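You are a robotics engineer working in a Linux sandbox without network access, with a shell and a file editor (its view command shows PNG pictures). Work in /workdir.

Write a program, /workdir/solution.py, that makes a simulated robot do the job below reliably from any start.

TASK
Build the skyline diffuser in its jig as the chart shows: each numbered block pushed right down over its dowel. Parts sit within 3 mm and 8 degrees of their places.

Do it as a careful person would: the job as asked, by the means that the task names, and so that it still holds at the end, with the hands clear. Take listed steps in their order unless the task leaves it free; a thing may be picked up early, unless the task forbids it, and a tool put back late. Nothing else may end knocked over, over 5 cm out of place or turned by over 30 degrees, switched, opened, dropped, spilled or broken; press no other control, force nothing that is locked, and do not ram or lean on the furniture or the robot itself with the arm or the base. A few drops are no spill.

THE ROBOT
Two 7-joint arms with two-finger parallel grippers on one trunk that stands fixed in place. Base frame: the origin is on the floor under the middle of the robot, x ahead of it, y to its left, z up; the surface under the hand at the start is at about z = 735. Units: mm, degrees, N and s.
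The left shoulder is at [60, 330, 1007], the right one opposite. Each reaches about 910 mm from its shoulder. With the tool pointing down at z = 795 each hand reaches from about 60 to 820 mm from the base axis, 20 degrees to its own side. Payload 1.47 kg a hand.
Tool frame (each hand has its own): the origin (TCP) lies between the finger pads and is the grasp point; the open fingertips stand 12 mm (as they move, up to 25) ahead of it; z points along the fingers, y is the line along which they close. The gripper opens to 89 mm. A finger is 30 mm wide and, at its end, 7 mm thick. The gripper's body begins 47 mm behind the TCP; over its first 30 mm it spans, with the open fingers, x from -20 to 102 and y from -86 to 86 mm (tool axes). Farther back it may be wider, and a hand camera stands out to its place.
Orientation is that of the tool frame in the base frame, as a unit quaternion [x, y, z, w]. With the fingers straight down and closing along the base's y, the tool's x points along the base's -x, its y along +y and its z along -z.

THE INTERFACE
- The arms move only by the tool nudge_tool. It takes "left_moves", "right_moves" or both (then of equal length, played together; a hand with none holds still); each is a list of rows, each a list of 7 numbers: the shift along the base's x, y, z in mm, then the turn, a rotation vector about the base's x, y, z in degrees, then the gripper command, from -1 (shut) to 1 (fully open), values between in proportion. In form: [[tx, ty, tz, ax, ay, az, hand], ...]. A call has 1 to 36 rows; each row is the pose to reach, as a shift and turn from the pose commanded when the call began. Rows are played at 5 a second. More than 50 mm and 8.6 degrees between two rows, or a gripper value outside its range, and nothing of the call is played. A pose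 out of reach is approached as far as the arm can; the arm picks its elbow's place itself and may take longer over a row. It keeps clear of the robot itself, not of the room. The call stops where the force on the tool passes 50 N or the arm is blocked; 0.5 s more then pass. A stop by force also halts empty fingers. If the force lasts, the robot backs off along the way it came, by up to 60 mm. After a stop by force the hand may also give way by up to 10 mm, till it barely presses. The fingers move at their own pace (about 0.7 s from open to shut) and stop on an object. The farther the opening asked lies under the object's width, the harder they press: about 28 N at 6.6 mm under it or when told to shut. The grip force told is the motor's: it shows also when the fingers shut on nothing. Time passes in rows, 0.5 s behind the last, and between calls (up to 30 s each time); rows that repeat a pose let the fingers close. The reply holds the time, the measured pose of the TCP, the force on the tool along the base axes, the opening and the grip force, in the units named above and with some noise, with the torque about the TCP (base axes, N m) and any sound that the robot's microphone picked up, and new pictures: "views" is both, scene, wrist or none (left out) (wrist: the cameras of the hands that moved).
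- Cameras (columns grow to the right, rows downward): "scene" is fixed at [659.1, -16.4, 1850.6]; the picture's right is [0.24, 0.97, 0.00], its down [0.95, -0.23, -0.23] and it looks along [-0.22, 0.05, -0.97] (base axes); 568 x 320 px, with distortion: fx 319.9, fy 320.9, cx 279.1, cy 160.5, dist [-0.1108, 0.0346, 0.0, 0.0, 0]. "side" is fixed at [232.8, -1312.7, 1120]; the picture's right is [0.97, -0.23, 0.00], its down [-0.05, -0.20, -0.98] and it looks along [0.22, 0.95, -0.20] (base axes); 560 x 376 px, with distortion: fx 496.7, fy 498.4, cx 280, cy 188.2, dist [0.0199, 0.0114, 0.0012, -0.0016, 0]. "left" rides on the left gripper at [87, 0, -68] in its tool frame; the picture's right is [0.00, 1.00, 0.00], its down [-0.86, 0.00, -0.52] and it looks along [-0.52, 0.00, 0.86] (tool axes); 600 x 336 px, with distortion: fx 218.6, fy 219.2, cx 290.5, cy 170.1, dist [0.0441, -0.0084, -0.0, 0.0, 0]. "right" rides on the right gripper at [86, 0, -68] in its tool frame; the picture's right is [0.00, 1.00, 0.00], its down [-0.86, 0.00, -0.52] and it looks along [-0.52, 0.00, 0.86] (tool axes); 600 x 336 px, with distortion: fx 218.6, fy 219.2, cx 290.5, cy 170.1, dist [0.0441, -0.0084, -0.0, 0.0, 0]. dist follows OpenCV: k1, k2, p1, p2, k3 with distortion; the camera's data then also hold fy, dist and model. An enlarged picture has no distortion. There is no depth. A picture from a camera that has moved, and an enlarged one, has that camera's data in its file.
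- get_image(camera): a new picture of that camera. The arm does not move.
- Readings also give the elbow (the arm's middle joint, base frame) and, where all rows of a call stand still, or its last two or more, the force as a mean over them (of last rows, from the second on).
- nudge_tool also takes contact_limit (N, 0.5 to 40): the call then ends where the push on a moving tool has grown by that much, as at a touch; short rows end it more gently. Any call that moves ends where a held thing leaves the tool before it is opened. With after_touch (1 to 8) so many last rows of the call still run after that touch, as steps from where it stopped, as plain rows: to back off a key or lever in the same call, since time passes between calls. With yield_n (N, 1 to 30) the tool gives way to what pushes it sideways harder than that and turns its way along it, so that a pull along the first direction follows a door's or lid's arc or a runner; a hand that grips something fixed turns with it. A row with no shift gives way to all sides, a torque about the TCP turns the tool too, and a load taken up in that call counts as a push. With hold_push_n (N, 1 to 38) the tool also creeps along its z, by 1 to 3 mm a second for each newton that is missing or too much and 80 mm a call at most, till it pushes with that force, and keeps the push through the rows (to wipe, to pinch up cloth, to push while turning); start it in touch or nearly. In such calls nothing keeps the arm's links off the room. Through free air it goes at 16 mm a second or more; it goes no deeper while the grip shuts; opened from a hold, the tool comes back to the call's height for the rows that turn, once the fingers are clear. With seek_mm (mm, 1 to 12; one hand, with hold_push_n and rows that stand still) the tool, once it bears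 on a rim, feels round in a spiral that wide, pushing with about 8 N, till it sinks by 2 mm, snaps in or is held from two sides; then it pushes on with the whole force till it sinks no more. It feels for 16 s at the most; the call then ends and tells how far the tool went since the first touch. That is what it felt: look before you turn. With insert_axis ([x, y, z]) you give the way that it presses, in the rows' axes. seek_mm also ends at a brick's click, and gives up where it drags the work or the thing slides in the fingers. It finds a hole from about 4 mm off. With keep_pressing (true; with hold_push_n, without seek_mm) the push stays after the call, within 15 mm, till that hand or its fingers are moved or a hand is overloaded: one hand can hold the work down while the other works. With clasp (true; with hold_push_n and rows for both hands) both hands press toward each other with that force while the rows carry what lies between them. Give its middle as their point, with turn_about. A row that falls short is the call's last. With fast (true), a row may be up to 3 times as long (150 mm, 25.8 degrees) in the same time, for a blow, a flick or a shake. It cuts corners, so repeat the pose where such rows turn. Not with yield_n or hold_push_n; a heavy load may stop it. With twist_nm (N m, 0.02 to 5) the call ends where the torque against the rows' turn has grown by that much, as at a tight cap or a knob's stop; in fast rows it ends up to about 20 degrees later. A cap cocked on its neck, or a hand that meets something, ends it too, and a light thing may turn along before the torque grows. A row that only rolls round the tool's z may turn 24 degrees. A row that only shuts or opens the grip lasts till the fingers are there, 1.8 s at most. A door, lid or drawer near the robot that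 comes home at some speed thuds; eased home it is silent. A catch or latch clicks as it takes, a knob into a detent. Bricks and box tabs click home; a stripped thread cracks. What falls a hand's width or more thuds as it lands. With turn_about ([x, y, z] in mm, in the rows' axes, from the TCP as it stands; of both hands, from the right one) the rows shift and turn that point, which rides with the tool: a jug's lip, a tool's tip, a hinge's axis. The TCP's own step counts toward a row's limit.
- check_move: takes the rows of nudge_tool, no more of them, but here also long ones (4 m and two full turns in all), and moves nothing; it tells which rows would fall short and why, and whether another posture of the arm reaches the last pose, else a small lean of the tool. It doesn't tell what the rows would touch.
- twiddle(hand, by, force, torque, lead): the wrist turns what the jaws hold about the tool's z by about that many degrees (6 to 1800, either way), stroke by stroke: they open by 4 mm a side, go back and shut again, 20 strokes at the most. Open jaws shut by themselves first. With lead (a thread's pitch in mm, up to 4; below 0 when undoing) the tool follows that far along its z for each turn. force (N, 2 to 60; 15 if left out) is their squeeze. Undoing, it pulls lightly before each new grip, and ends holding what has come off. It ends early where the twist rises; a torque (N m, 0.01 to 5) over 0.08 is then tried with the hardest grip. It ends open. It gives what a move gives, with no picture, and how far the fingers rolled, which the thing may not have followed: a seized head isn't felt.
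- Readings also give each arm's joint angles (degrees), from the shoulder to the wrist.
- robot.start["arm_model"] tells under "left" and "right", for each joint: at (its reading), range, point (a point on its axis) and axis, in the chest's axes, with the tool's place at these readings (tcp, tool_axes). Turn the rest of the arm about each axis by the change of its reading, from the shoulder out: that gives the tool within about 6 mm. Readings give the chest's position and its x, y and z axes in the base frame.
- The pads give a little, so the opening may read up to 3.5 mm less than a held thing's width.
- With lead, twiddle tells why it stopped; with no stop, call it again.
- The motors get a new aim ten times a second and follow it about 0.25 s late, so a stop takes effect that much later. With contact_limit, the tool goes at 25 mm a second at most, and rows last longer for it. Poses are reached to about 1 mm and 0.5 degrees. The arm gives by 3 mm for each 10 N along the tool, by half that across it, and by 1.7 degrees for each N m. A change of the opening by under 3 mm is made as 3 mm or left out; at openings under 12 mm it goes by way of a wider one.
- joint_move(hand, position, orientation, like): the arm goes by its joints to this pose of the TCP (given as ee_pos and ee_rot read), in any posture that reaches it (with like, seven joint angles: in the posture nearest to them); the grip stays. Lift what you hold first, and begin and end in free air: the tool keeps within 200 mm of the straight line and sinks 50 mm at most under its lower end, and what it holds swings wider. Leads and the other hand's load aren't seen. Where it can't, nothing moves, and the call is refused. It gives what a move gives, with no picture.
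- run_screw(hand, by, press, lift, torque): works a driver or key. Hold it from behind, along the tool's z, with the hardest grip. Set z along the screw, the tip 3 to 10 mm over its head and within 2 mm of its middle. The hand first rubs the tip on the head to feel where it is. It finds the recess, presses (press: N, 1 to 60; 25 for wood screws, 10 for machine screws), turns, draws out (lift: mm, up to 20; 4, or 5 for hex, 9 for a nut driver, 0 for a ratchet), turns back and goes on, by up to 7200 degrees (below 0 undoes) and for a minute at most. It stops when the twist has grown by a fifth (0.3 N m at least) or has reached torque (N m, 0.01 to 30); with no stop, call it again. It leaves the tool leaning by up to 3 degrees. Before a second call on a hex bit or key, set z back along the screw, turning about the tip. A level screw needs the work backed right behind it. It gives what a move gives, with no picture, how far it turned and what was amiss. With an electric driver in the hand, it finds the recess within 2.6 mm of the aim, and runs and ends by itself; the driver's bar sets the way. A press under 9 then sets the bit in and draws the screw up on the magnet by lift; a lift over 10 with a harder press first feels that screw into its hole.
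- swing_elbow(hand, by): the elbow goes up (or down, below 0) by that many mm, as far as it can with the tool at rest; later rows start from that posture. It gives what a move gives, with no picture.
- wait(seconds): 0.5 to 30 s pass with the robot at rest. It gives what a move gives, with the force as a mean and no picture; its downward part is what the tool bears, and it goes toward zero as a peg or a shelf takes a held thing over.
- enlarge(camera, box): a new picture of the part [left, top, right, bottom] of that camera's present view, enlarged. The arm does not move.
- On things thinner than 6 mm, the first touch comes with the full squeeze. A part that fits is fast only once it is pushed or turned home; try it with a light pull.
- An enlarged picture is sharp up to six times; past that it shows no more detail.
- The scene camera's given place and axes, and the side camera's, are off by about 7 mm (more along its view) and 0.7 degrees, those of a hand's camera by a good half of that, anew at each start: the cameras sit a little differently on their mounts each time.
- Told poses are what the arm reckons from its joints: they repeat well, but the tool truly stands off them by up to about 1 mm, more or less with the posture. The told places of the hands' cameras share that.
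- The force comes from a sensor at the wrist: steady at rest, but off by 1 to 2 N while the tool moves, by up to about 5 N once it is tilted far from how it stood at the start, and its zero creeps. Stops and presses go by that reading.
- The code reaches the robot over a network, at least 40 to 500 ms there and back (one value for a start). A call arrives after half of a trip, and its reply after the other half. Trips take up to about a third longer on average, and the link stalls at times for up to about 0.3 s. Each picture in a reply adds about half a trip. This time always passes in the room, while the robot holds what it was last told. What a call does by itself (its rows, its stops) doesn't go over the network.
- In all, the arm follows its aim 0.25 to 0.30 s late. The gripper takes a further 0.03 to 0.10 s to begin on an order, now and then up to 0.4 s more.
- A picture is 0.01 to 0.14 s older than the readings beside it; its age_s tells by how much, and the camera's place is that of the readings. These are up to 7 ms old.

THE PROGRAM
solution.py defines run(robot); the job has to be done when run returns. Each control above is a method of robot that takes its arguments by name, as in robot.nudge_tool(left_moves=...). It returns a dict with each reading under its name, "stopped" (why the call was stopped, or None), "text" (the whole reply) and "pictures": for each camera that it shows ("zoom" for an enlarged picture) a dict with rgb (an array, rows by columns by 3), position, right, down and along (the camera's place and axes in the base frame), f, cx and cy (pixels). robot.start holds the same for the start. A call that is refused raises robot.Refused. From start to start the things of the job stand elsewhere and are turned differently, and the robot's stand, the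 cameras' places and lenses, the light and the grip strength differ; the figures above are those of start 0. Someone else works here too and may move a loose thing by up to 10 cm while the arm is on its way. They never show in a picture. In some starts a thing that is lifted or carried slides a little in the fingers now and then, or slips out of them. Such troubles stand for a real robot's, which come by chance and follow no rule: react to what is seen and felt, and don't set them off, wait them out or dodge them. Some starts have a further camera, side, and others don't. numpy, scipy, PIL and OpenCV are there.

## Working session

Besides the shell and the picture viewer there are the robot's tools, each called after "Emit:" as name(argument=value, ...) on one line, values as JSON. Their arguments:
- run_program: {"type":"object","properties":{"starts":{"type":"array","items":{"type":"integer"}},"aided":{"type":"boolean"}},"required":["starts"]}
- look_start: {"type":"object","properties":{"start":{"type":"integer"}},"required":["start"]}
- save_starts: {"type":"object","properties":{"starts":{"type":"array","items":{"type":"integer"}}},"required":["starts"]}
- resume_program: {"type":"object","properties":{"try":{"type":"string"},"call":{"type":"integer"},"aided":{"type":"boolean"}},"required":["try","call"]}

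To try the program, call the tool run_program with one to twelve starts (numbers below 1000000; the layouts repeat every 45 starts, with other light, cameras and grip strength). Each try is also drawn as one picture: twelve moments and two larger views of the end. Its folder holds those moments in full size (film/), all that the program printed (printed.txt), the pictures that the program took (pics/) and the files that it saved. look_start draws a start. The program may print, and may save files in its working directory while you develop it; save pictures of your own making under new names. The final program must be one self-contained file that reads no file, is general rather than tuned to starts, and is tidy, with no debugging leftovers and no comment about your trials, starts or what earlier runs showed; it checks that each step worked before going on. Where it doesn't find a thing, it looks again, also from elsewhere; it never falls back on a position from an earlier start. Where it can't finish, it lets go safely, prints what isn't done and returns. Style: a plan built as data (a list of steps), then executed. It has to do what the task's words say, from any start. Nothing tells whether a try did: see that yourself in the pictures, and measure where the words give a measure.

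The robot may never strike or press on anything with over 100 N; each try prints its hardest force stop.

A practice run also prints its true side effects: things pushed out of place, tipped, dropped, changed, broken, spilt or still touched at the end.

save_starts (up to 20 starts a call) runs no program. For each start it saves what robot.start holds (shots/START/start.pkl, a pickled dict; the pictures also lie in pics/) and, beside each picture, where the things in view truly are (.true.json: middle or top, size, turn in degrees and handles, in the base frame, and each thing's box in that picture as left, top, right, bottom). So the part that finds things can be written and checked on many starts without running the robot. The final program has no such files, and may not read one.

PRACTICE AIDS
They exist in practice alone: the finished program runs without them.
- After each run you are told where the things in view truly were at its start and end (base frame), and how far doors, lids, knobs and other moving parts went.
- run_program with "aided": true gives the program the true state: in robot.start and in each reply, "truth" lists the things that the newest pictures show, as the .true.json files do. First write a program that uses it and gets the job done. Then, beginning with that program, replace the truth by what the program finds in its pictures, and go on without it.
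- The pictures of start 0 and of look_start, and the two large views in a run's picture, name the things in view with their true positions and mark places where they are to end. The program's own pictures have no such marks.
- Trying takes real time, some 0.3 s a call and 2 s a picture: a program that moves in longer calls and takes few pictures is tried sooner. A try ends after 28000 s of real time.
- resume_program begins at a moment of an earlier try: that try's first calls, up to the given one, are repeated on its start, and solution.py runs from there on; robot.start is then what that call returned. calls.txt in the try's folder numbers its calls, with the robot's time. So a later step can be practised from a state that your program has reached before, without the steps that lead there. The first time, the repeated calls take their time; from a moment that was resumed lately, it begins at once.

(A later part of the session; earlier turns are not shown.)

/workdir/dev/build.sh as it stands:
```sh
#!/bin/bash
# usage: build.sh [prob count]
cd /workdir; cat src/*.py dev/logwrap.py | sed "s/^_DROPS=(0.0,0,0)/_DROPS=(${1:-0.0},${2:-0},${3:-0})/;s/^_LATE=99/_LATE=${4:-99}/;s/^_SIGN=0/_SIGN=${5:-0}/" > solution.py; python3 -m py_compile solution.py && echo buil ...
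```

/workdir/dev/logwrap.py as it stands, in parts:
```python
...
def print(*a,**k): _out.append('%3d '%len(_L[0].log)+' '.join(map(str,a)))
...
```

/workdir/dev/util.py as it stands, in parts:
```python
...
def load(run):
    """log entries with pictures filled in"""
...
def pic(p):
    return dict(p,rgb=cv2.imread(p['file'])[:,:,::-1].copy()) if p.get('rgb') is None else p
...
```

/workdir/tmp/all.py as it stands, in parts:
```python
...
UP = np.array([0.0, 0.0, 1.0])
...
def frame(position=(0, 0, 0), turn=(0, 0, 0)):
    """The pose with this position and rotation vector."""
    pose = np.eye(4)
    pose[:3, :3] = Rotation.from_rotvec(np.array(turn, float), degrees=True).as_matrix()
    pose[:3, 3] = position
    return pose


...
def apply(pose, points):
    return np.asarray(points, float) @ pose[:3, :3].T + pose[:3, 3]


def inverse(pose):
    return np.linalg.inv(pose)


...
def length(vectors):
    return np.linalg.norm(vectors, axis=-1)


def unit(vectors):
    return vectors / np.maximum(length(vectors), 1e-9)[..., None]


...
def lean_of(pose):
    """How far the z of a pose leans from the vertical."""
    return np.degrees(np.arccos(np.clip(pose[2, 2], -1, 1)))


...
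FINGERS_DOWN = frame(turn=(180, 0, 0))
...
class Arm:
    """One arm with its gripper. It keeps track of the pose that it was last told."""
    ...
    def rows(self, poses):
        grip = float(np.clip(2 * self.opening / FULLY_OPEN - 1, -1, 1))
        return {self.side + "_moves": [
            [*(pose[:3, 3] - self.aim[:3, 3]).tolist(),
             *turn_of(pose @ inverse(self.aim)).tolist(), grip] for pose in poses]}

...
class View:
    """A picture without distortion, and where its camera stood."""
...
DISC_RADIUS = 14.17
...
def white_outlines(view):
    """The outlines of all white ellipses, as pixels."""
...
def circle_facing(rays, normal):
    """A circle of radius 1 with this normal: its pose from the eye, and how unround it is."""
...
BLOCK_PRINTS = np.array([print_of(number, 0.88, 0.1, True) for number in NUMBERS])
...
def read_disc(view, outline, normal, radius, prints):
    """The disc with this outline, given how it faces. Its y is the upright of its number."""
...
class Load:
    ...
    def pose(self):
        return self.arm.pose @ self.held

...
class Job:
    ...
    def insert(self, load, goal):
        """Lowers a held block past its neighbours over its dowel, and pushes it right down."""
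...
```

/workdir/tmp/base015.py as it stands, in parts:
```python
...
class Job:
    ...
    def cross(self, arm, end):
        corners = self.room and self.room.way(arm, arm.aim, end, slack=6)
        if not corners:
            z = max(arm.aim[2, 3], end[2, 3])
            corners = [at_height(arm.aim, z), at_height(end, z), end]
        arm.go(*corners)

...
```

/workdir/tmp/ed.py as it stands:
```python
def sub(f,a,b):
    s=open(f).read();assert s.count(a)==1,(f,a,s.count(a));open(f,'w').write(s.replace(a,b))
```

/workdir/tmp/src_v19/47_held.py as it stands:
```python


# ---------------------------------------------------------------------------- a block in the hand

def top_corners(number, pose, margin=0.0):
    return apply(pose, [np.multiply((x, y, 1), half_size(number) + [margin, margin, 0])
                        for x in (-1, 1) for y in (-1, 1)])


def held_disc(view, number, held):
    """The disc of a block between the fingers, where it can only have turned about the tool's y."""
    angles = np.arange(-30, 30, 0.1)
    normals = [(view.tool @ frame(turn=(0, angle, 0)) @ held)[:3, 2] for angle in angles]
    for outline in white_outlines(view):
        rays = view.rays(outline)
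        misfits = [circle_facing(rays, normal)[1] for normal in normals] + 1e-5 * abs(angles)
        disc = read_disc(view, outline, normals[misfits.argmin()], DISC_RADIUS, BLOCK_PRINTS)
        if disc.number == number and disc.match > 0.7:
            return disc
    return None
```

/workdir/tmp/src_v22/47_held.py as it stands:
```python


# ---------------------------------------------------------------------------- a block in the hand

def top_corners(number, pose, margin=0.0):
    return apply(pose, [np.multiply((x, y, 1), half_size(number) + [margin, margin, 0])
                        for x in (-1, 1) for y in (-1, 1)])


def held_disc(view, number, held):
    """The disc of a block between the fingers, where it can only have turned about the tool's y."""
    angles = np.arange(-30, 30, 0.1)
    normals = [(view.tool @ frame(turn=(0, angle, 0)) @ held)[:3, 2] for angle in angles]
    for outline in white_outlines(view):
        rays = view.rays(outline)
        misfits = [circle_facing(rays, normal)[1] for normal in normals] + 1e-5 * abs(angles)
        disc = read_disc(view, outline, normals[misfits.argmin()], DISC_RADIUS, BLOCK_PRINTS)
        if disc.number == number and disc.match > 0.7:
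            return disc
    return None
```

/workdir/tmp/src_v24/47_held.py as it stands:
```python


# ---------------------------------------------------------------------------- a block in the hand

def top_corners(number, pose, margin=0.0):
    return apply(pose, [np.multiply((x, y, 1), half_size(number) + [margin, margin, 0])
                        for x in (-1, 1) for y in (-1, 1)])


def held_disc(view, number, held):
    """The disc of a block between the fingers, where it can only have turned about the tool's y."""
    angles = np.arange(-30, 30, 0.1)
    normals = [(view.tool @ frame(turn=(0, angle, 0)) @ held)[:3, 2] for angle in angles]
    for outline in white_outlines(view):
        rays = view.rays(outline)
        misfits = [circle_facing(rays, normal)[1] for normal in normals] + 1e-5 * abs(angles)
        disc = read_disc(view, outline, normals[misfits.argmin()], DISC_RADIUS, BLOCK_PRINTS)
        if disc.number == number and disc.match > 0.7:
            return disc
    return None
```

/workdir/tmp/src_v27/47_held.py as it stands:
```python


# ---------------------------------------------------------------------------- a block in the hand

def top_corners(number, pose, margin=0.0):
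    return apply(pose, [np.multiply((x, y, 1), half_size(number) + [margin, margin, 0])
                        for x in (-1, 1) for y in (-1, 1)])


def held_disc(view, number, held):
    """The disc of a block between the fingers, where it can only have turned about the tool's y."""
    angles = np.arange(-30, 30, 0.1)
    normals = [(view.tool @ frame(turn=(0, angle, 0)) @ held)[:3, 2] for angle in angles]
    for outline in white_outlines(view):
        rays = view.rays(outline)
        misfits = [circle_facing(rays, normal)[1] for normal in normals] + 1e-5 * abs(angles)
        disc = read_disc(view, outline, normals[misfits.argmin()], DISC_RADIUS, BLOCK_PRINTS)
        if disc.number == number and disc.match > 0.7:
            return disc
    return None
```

View /workdir/tmp/a.png

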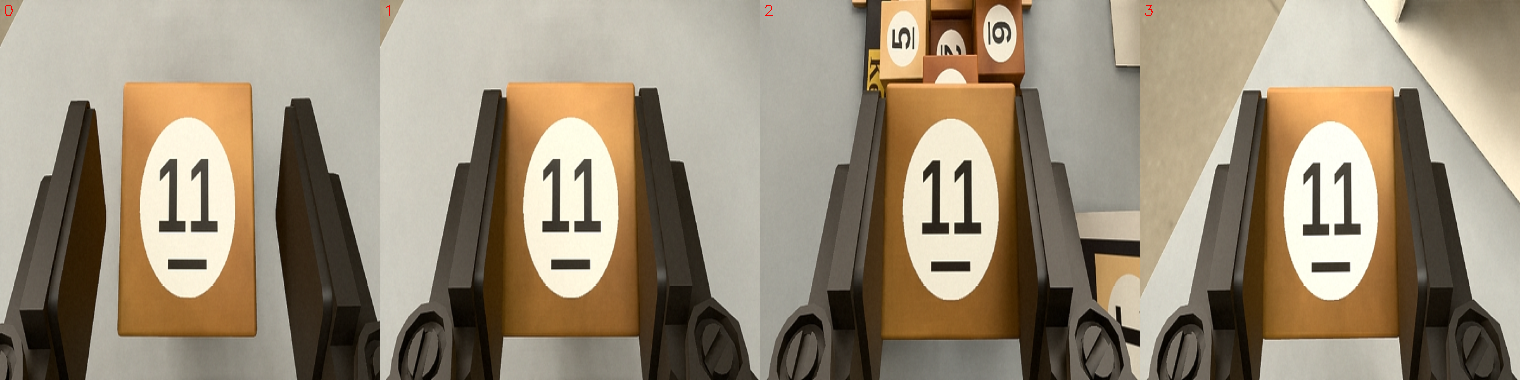

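```bash
cd /workdir && cat runs/0[12]*/out.txt | grep " move " | grep "\[0. 0. 1.\] to .*\[0. 0. 1.\]" | grep -o "lean [0-9]*>[0-9]*" | sort | uniq -c | sort -rn | head; for f in runs/01[5-9]*/out.txt runs/02*/out.txt; do awk -v f=$f '/ move /{m=$0} /stuck at|seek from/{c[m]++; s[m]=s[m]" "$2$4} END{for(k in c) print substr(f,6,13), substr(k,1,42), s[k]}' $f; done | cut -c1-170
```

```text
    632 lean 0>0
    496 lean 15>15
    152 lean 30>30
     50 lean 45>45
      3 lean 60>60
019_start25/o 295 move 7 right cost 3 lean 0>0 from [ 52  seek9.5
019_start28/o 245 move 6 right cost 9 lean 0>0 from [ 44  stuck73.5 stuck73.2 stuck72.5 stuck72.1 stuck72.2 stuck71.5
019_start30/o 383 move 7 left cost 3 lean 15>15 from [ 3  seek8.4
019_start30/o  70 move 1 right cost 27 lean 0>0 from [40  seek9.4
019_start33/o  78 move 2 right cost 9 lean 0>0 from [ 41  seek9.9
019_start33/o 422 move 10 left cost 10 lean 45>45 from [  stuck59.0
019_start33/o 115 move 4 right cost 2 lean 0>0 from [ 60  seek9.0
019_start34/o  83 move 2 right cost 9 lean 0>0 from [ 43  seek9.8
020_start24/o 236 move 4 right cost 2 lean 0>0 from [ 55  seek6.4
020_start34/o 833 move 6 right cost 4 lean 0>0 from [ 48  seek8.6
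020_start34/o 539 move 4 right cost 1 lean 0>0 from [ 56  seek11.2
020_start34/o 496 move 3 right cost 29 lean 15>15 from [  seek9.7
020_start38/o 661 move 9 left cost 4 lean 15>15 from [56  seek11.9
020_start38/o 162 move 4 right cost 4 lean 15>15 from [   seek8.7
020_start38/o 222 move 7 right cost 5 lean 15>15 from [   seek10.5
020_start38/o 201 move 6 right cost 10 lean 30>30 from [  seek9.2
020_start44/o 361 move 6 right cost 7 lean 15>15 from [   seek10.7
020_start44/o 381 move 7 right cost 4 lean 15>15 from [   seek8.4
020_start44/o 325 move 4 right cost 4 lean 0>0 from [ 66  seek10.3
022_start100/  89 move 2 right cost 8 lean 0>0 from [ 48  seek8.0
022_start102/ 160 move 4 right cost 2 lean 0>0 from [ 52  seek8.0
022_start102/  91 move 2 right cost 10 lean 0>0 from [ 5  seek7.4
022_start109/ 235 move 6 right cost 9 lean 15>15 from [   seek8.7
022_start109/ 196 move 4 right cost 3 lean 15>15 from [   seek8.6
022_start110/  81 move 2 right cost 9 lean 0>0 from [ 44  seek9.7
022_start110/ 119 move 4 right cost 3 lean 15>15 from [   seek9.1
023_start113/ 111 move 4 right cost 2 lean 0>0 from [ 55  seek9.1
023_start120/  87 move 2 left cost 10 lean 15>15 from [   seek7.5
023_start120/ 109 move 3 right cost 39 lean 15>15 from [  seek8.0
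023_start121/ 727 move 8 left cost 1 lean 0>0 from [380.  seek12.0
023_start122/ 105 move 4 right cost 2 lean 0>0 from [ 60  seek10.1
025_start124/ 352 move 7 right cost 3 lean 0>0 from [ 51  seek11.5
025_start126/ 363 move 6 right cost 2 lean 0>0 from [ 58  seek8.5
025_start126/ 267 move 4 right cost 1 lean 0>0 from [ 44  seek10.8
025_start126/ 327 move 4 right cost 1 lean 0>0 from [605  seek9.7
025_start126/ 287 move 4 right cost 1 lean 0>0 from [606  seek10.5
025_start126/ 307 move 4 right cost 1 lean 0>0 from [604  seek10.4
025_start126/ 154 move 4 right cost 3 lean 0>0 from [ 54  seek7.8
025_start130/ 150 move 6 right cost 3 lean 0>0 from [ 56  seek7.9
025_start130/ 422 move 7 right cost 3 lean 0>0 from [ 50  seek8.4
025_start130/ 110 move 4 right cost 2 lean 0>0 from [ 57  seek9.6
025_start131/ 339 move 7 right cost 3 lean 15>15 from [   seek8.8
026_start126/ 152 move 4 right cost 3 lean 0>0 from [ 54  seek8.6
026_start133/ 153 move 6 right cost 3 lean 0>0 from [ 60  seek9.1
026_start133/ 116 move 4 right cost 2 lean 0>0 from [ 55  seek9.0
026_start133/  95 move 3 right cost 28 lean 0>0 from [ 5  seek9.5
026_start139/ 215 move 7 right cost 3 lean 0>0 from [ 56  stuck57.5
026_start140/ 229 move 11 right cost 28 lean 45>45 from   seek8.8
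026_start143/  89 move 1 right cost 27 lean 0>0 from [ 5  seek8.9
027_start140/ 228 move 11 right cost 28 lean 45>45 from   seek8.9
028_start144/ 570 move 11 right cost 23 lean 45>45 from   seek12.5 stuck12.5
028_start144/ 521 move 11 right cost 18 lean 45>45 from   stuck117.8 stuck117.7 stuck117.5 stuck117.4 stuck117.5 stuck116.8
```

```bash
cd /workdir && for f in runs/01[5-9]*/out.txt runs/02*/out.txt; do awk -v f=$f '/ move /{m=$0; match(m,/lean [0-9]+>[0-9]+/); l=substr(m,RSTART,RLENGTH); n=$3} /slid/{print l, n, substr(f,6,13), $0}' $f; done > tmp/slid.txt; wc -l tmp/slid.txt; awk '{a=$NF; if (a<0) a=-a; if (a>1.5) print}' tmp/slid.txt | cut -c1-120; grep -c . tmp/slid.txt; sed -n '/245 move 6/,+14p' runs/019_start28/out.txt | cut -c1-150
```

```text
166 tmp/slid.txt
  015_start11/o   slid [-1.1 -0.1  3.4] -0.2 width 40.0
  015_start11/o   slid [-1.9 -0.   1.8] 0.2 width 40.0
  015_start13/o   slid [-2.1 -0.   4.6] 1.8 width 40.2
  015_start22/o   slid [-1.7 -0.   3.5] 1.4 width 39.9
lean 15>15 7 019_start30/o 399   slid [ 1.  -0.2 -0.3] -2.2
lean 15>15 3 019_start32/o 152   slid [-1.8  0.   4.6] 2.0
lean 0>0 4 019_start33/o 130   slid [ 1.2 -0.  -0.7] -2.5
lean 45>45 10 019_start33/o 434   slid [0.1 0.  0.1] -4.7
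lean 45>45 10 019_start33/o 436   slid [-0.   0.1 -0.2] 3.6
lean 15>15 3 019_start36/o 110   slid [-1.5  0.   4.3] 3.1
lean 35>60 2 020_start34/o 475   slid [-0.3 -0.3 -1.3] 4.6
lean 15>15 2 020_start34/o 492   slid [ 4.1 -0.1 20.2] 2.7
lean 0>0 4 020_start34/o 555   slid [ 2.  -0.1 -1. ] -3.6
lean 30>30 6 020_start38/o 216   slid [ 1.   0.1 -0.3] -2.1
lean 30>15 3 020_start44/o 257   slid [ 2.1 -0.3 -4.8] 2.4
lean 0>0 2 022_start100/ 104   slid [ 0.7 -0.1 -0.9] -2.2
lean 15>15 4 022_start104/ 223   slid [-1.7 -0.   2.7] 1.8
lean 15>15 4 022_start109/ 211   slid [ 1.3 -0.1 -0.5] -2.6
lean 30>60 7 022_start109/ 336   slid [ 3.2 -0.9  5.2] -2.5
lean 46>45 10 022_start110/ 537   slid [-1.8 -0.2 -1.6] -2.7
lean 0>0 4 023_start113/ 126   slid [ 0.9 -0.1 -0.7] -2.1
lean 45>60 2 023_start114/ 159   slid [ 0.1 -0.1 -2.1] 5.9
lean 20>15 4 023_start119/ 681   slid [ 1.9 -0.3 -1.9] -2.3
lean 15>15 3 023_start120/ 125   slid [-0.5 -0.  -1. ] 4.2
lean 15>15 3 023_start120/ 127   slid [ 0.2  0.  -0.4] -2.5
lean 0>0 4 025_start126/ 282   slid [ 0.8 -0.1 -0.6] -1.9
lean 34>60 5 025_start127/ 258   slid [ 0.8  0.  -3.3] 3.9
lean 0>0 2 025_start128/ 148   slid [-2.2  0.  15.5] 8.4
lean 0>0 6 025_start130/ 165   slid [ 1.7  0.2 -1.1] -3.4
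lean 0>0 6 025_start130/ 167   slid [-1.7 -0.2 -0.7] 3.1
lean 30>60 7 025_start130/ 314   slid [-31.1  -0.1  -2.5] 7.9
lean 48>60 3 025_start131/ 267   slid [ 0.6 -0.3 -1.8] 2.2
lean 6>45 5 025_start135/ 219   slid [-0.  -0.8 -1.4] 11.0
lean 0>0 3 026_start133/ 110   slid [ 0.6  0.2 -1.2] -2.4
lean 30>30 9 026_start137/ 281   slid [-4.8 -0.2  7.1] 1.9
lean 0>0 7 026_start139/ 227   slid [-19.8   0.5  26.7] 21.0
lean 45>45 10 027_start138/ 217   slid [-0.1 -0.   0.1] -2.1
lean 15>15 5 028_start144/ 160   slid [-1.9 -0.   3.6] 2.0
lean 45>45 11 028_start144/ 587   slid [ 2.  -0.1 -1.5] 3.6
lean 6>60 2 028_start148/ 153   slid [ 2.1 -0.1 -3.4] -2.1
166
245 move 6 right cost 9 lean 0>0 from [ 443. -292.  775.] [0. 0. 1.] to [608.  53. 787.] [0. 0. 1.]
258   disc not seen
260   disc not seen
260   stuck at 73.5
262   disc not seen
264   disc not seen
264   stuck at 73.2
267   disc not seen
269   disc not seen
269   stuck at 72.5
272   disc not seen
274   disc not seen
274   stuck at 72.1
276   disc not seen
278   disc not seen
```

```bash
cd /workdir && export OMP_NUM_THREADS=1 && cat > dev/headon.py <<'E'
"""angle of a disc right after the grip (truly 0), by line of sight and prior"""
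import sys;sys.path.insert(0,'dev')
from offline import *
from multiprocessing import Pool
def one(run):
    try: L=load(run)
    except Exception as e: return []
    r=R();r.start=L[0][2];out=[]
    for i in range(2,len(L)):
        name,kw,rep=L[i]
        if name!='enlarge' or L[i-1][0]!='nudge_tool' or L[i-2][0]!='enlarge' or not isinstance(L[i-1][2],dict): continue
        side=kw['camera'];rows=L[i-1][1].get(side+'_moves')
        if not rows or len(rows)!=2 or rows[0][6]!=-1 or abs(L[i-1][2][side+'_gripper_width']-40)>3: continue
        arm=Arm(r,side);v=View(pic(rep['pictures']['zoom']),arm)
        tilt=lean_of(v.tool@FINGERS_DOWN)
        if tilt<22: continue
        for o in white_outlines(v):
            rays=v.rays(o);d=read_disc(v,o,UP,DISC_RADIUS,BLOCK_PRINTS)
            if d.match<.7 or length(d.pose[:3,3]-v.tool[:3,3])>70 or abs(apply(inverse(v.tool),d.pose[:3,3])[1])>12: continue
            n0=UP@v.tool[:3,:3];A=np.arange(-30,30,.1)
            m=np.array([circle_facing(rays,v.tool[:3,:3]@frame(turn=(0,a,0))[:3,:3]@n0)[1] for a in A])
            los=unit(-rays.mean(0))@v.tool[:3,:3]
            out.append((run,i,d.number,tilt,np.degrees(np.arcsin(np.cross(n0,los)[1])),m))
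    return out
if __name__=='__main__':
    with Pool(2) as p: R_=sum(p.map(one,sorted(glob.glob('runs/02[2-8]*')),1),[])
    pickle.dump(R_,open('tmp/headon.pkl','wb'))
E
timeout 570 python3 dev/headon.py; cat > tmp/h.py <<'E'
import pickle,numpy as np
R=pickle.load(open('tmp/headon.pkl','rb'));A=np.arange(-30,30,.1);np.set_printoptions(precision=1,suppress=True,linewidth=200)
for lo,hi in ((-90,-20),(-20,-12),(-12,-7),(-7,0),(0,7),(7,12),(12,20),(20,90)):
    E=[r for r in R if lo<=r[4]<hi]
    if not E: continue
    print(lo,hi,len(E),'tilts',sorted(set(round(r[3]/15)*15 for r in E)))
    for w in (1e-5,5e-5,1e-4,2e-4,3e-4):
        a=np.array([A[(r[5]+w*abs(A)).argmin()] for r in E]);print('   ',w,np.percentile(a,[0,10,50,90,100]))
E
python3 tmp/h.py
```

```text
-90 -20 38 tilts [30]
    1e-05 [-0.7 -0.4 -0.2  0.2  0.4]
    5e-05 [-0.7 -0.4 -0.2  0.1  0.4]
    0.0001 [-0.7 -0.4 -0.2  0.1  0.3]
    0.0002 [-0.7 -0.4 -0.1  0.1  0.3]
    0.0003 [-0.6 -0.4 -0.1  0.1  0.3]
-20 -12 81 tilts [30]
    1e-05 [-0.8 -0.5 -0.2  0.1  0.5]
    5e-05 [-0.7 -0.5 -0.2  0.1  0.5]
    0.0001 [-0.7 -0.5 -0.1  0.1  0.4]
    0.0002 [-0.7 -0.4 -0.1  0.1  0.4]
    0.0003 [-0.7 -0.4 -0.1  0.1  0.4]
-7 0 29 tilts [45]
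    1e-05 [-2.8 -1.8 -0.9 -0.2  0.2]
    5e-05 [-2.3 -1.2 -0.4  0.   0. ]
    0.0001 [-1.9 -0.7  0.   0.   0. ]
    0.0002 [-1.3 -0.1  0.   0.   0. ]
    0.0003 [-0.7  0.   0.   0.   0. ]
0 7 6 tilts [45]
    1e-05 [-1.  -0.9 -0.6 -0.   0.4]
    5e-05 [-0.4 -0.3 -0.1  0.   0. ]
    0.0001 [0. 0. 0. 0. 0.]
    0.0002 [0. 0. 0. 0. 0.]
    0.0003 [0. 0. 0. 0. 0.]
7 12 2 tilts [60]
    1e-05 [0.2 0.2 0.4 0.6 0.6]
    5e-05 [0.1 0.2 0.4 0.6 0.6]
    0.0001 [0.1 0.1 0.3 0.5 0.5]
    0.0002 [0.  0.1 0.3 0.5 0.5]
    0.0003 [0.  0.  0.2 0.4 0.4]
12 20 1 tilts [60]
    1e-05 [0.5 0.5 0.5 0.5 0.5]
    5e-05 [0.5 0.5 0.5 0.5 0.5]
    0.0001 [0.4 0.4 0.4 0.4 0.4]
    0.0002 [0.4 0.4 0.4 0.4 0.4]
    0.0003 [0.3 0.3 0.3 0.3 0.3]
```

```bash
cd /workdir && python3 - <<'E'
import sys;sys.path.insert(0,'tmp')
from ed import sub
sub('src/47_held.py','''    """The disc of a block between the fingers, where it can only have turned about the tool's y."""
''','''    """The disc of a block between the fingers, where it can only have turned about the tool's y.

    Seen nearly head on, its outline tells little of that turn, so the least turn is preferred.
    """
''')
sub('src/47_held.py','1e-5 * abs(angles)','2e-4 * abs(angles)')
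E
for f in runs/02[2-8]*/out.txt; do if grep -q "lean 45>45.*\[0. 0. 1.\] to .*\[0. 0. 1.\]" $f; then echo -n "$(dirname $f | cut -c6-) "; fi; done; echo; dev/build.sh 0 0 0 99 0
```

```text
022_start104 022_start105 022_start106 022_start107 022_start108 022_start109 022_start110 023_start116 023_start117 023_start118 025_start125 025_start127 025_start132 026_start136 026_start137 026_start140 027_start138 027_start140 028_start144 028_start145 028_start146 028_start150 028_start151 028_start153 
built
```

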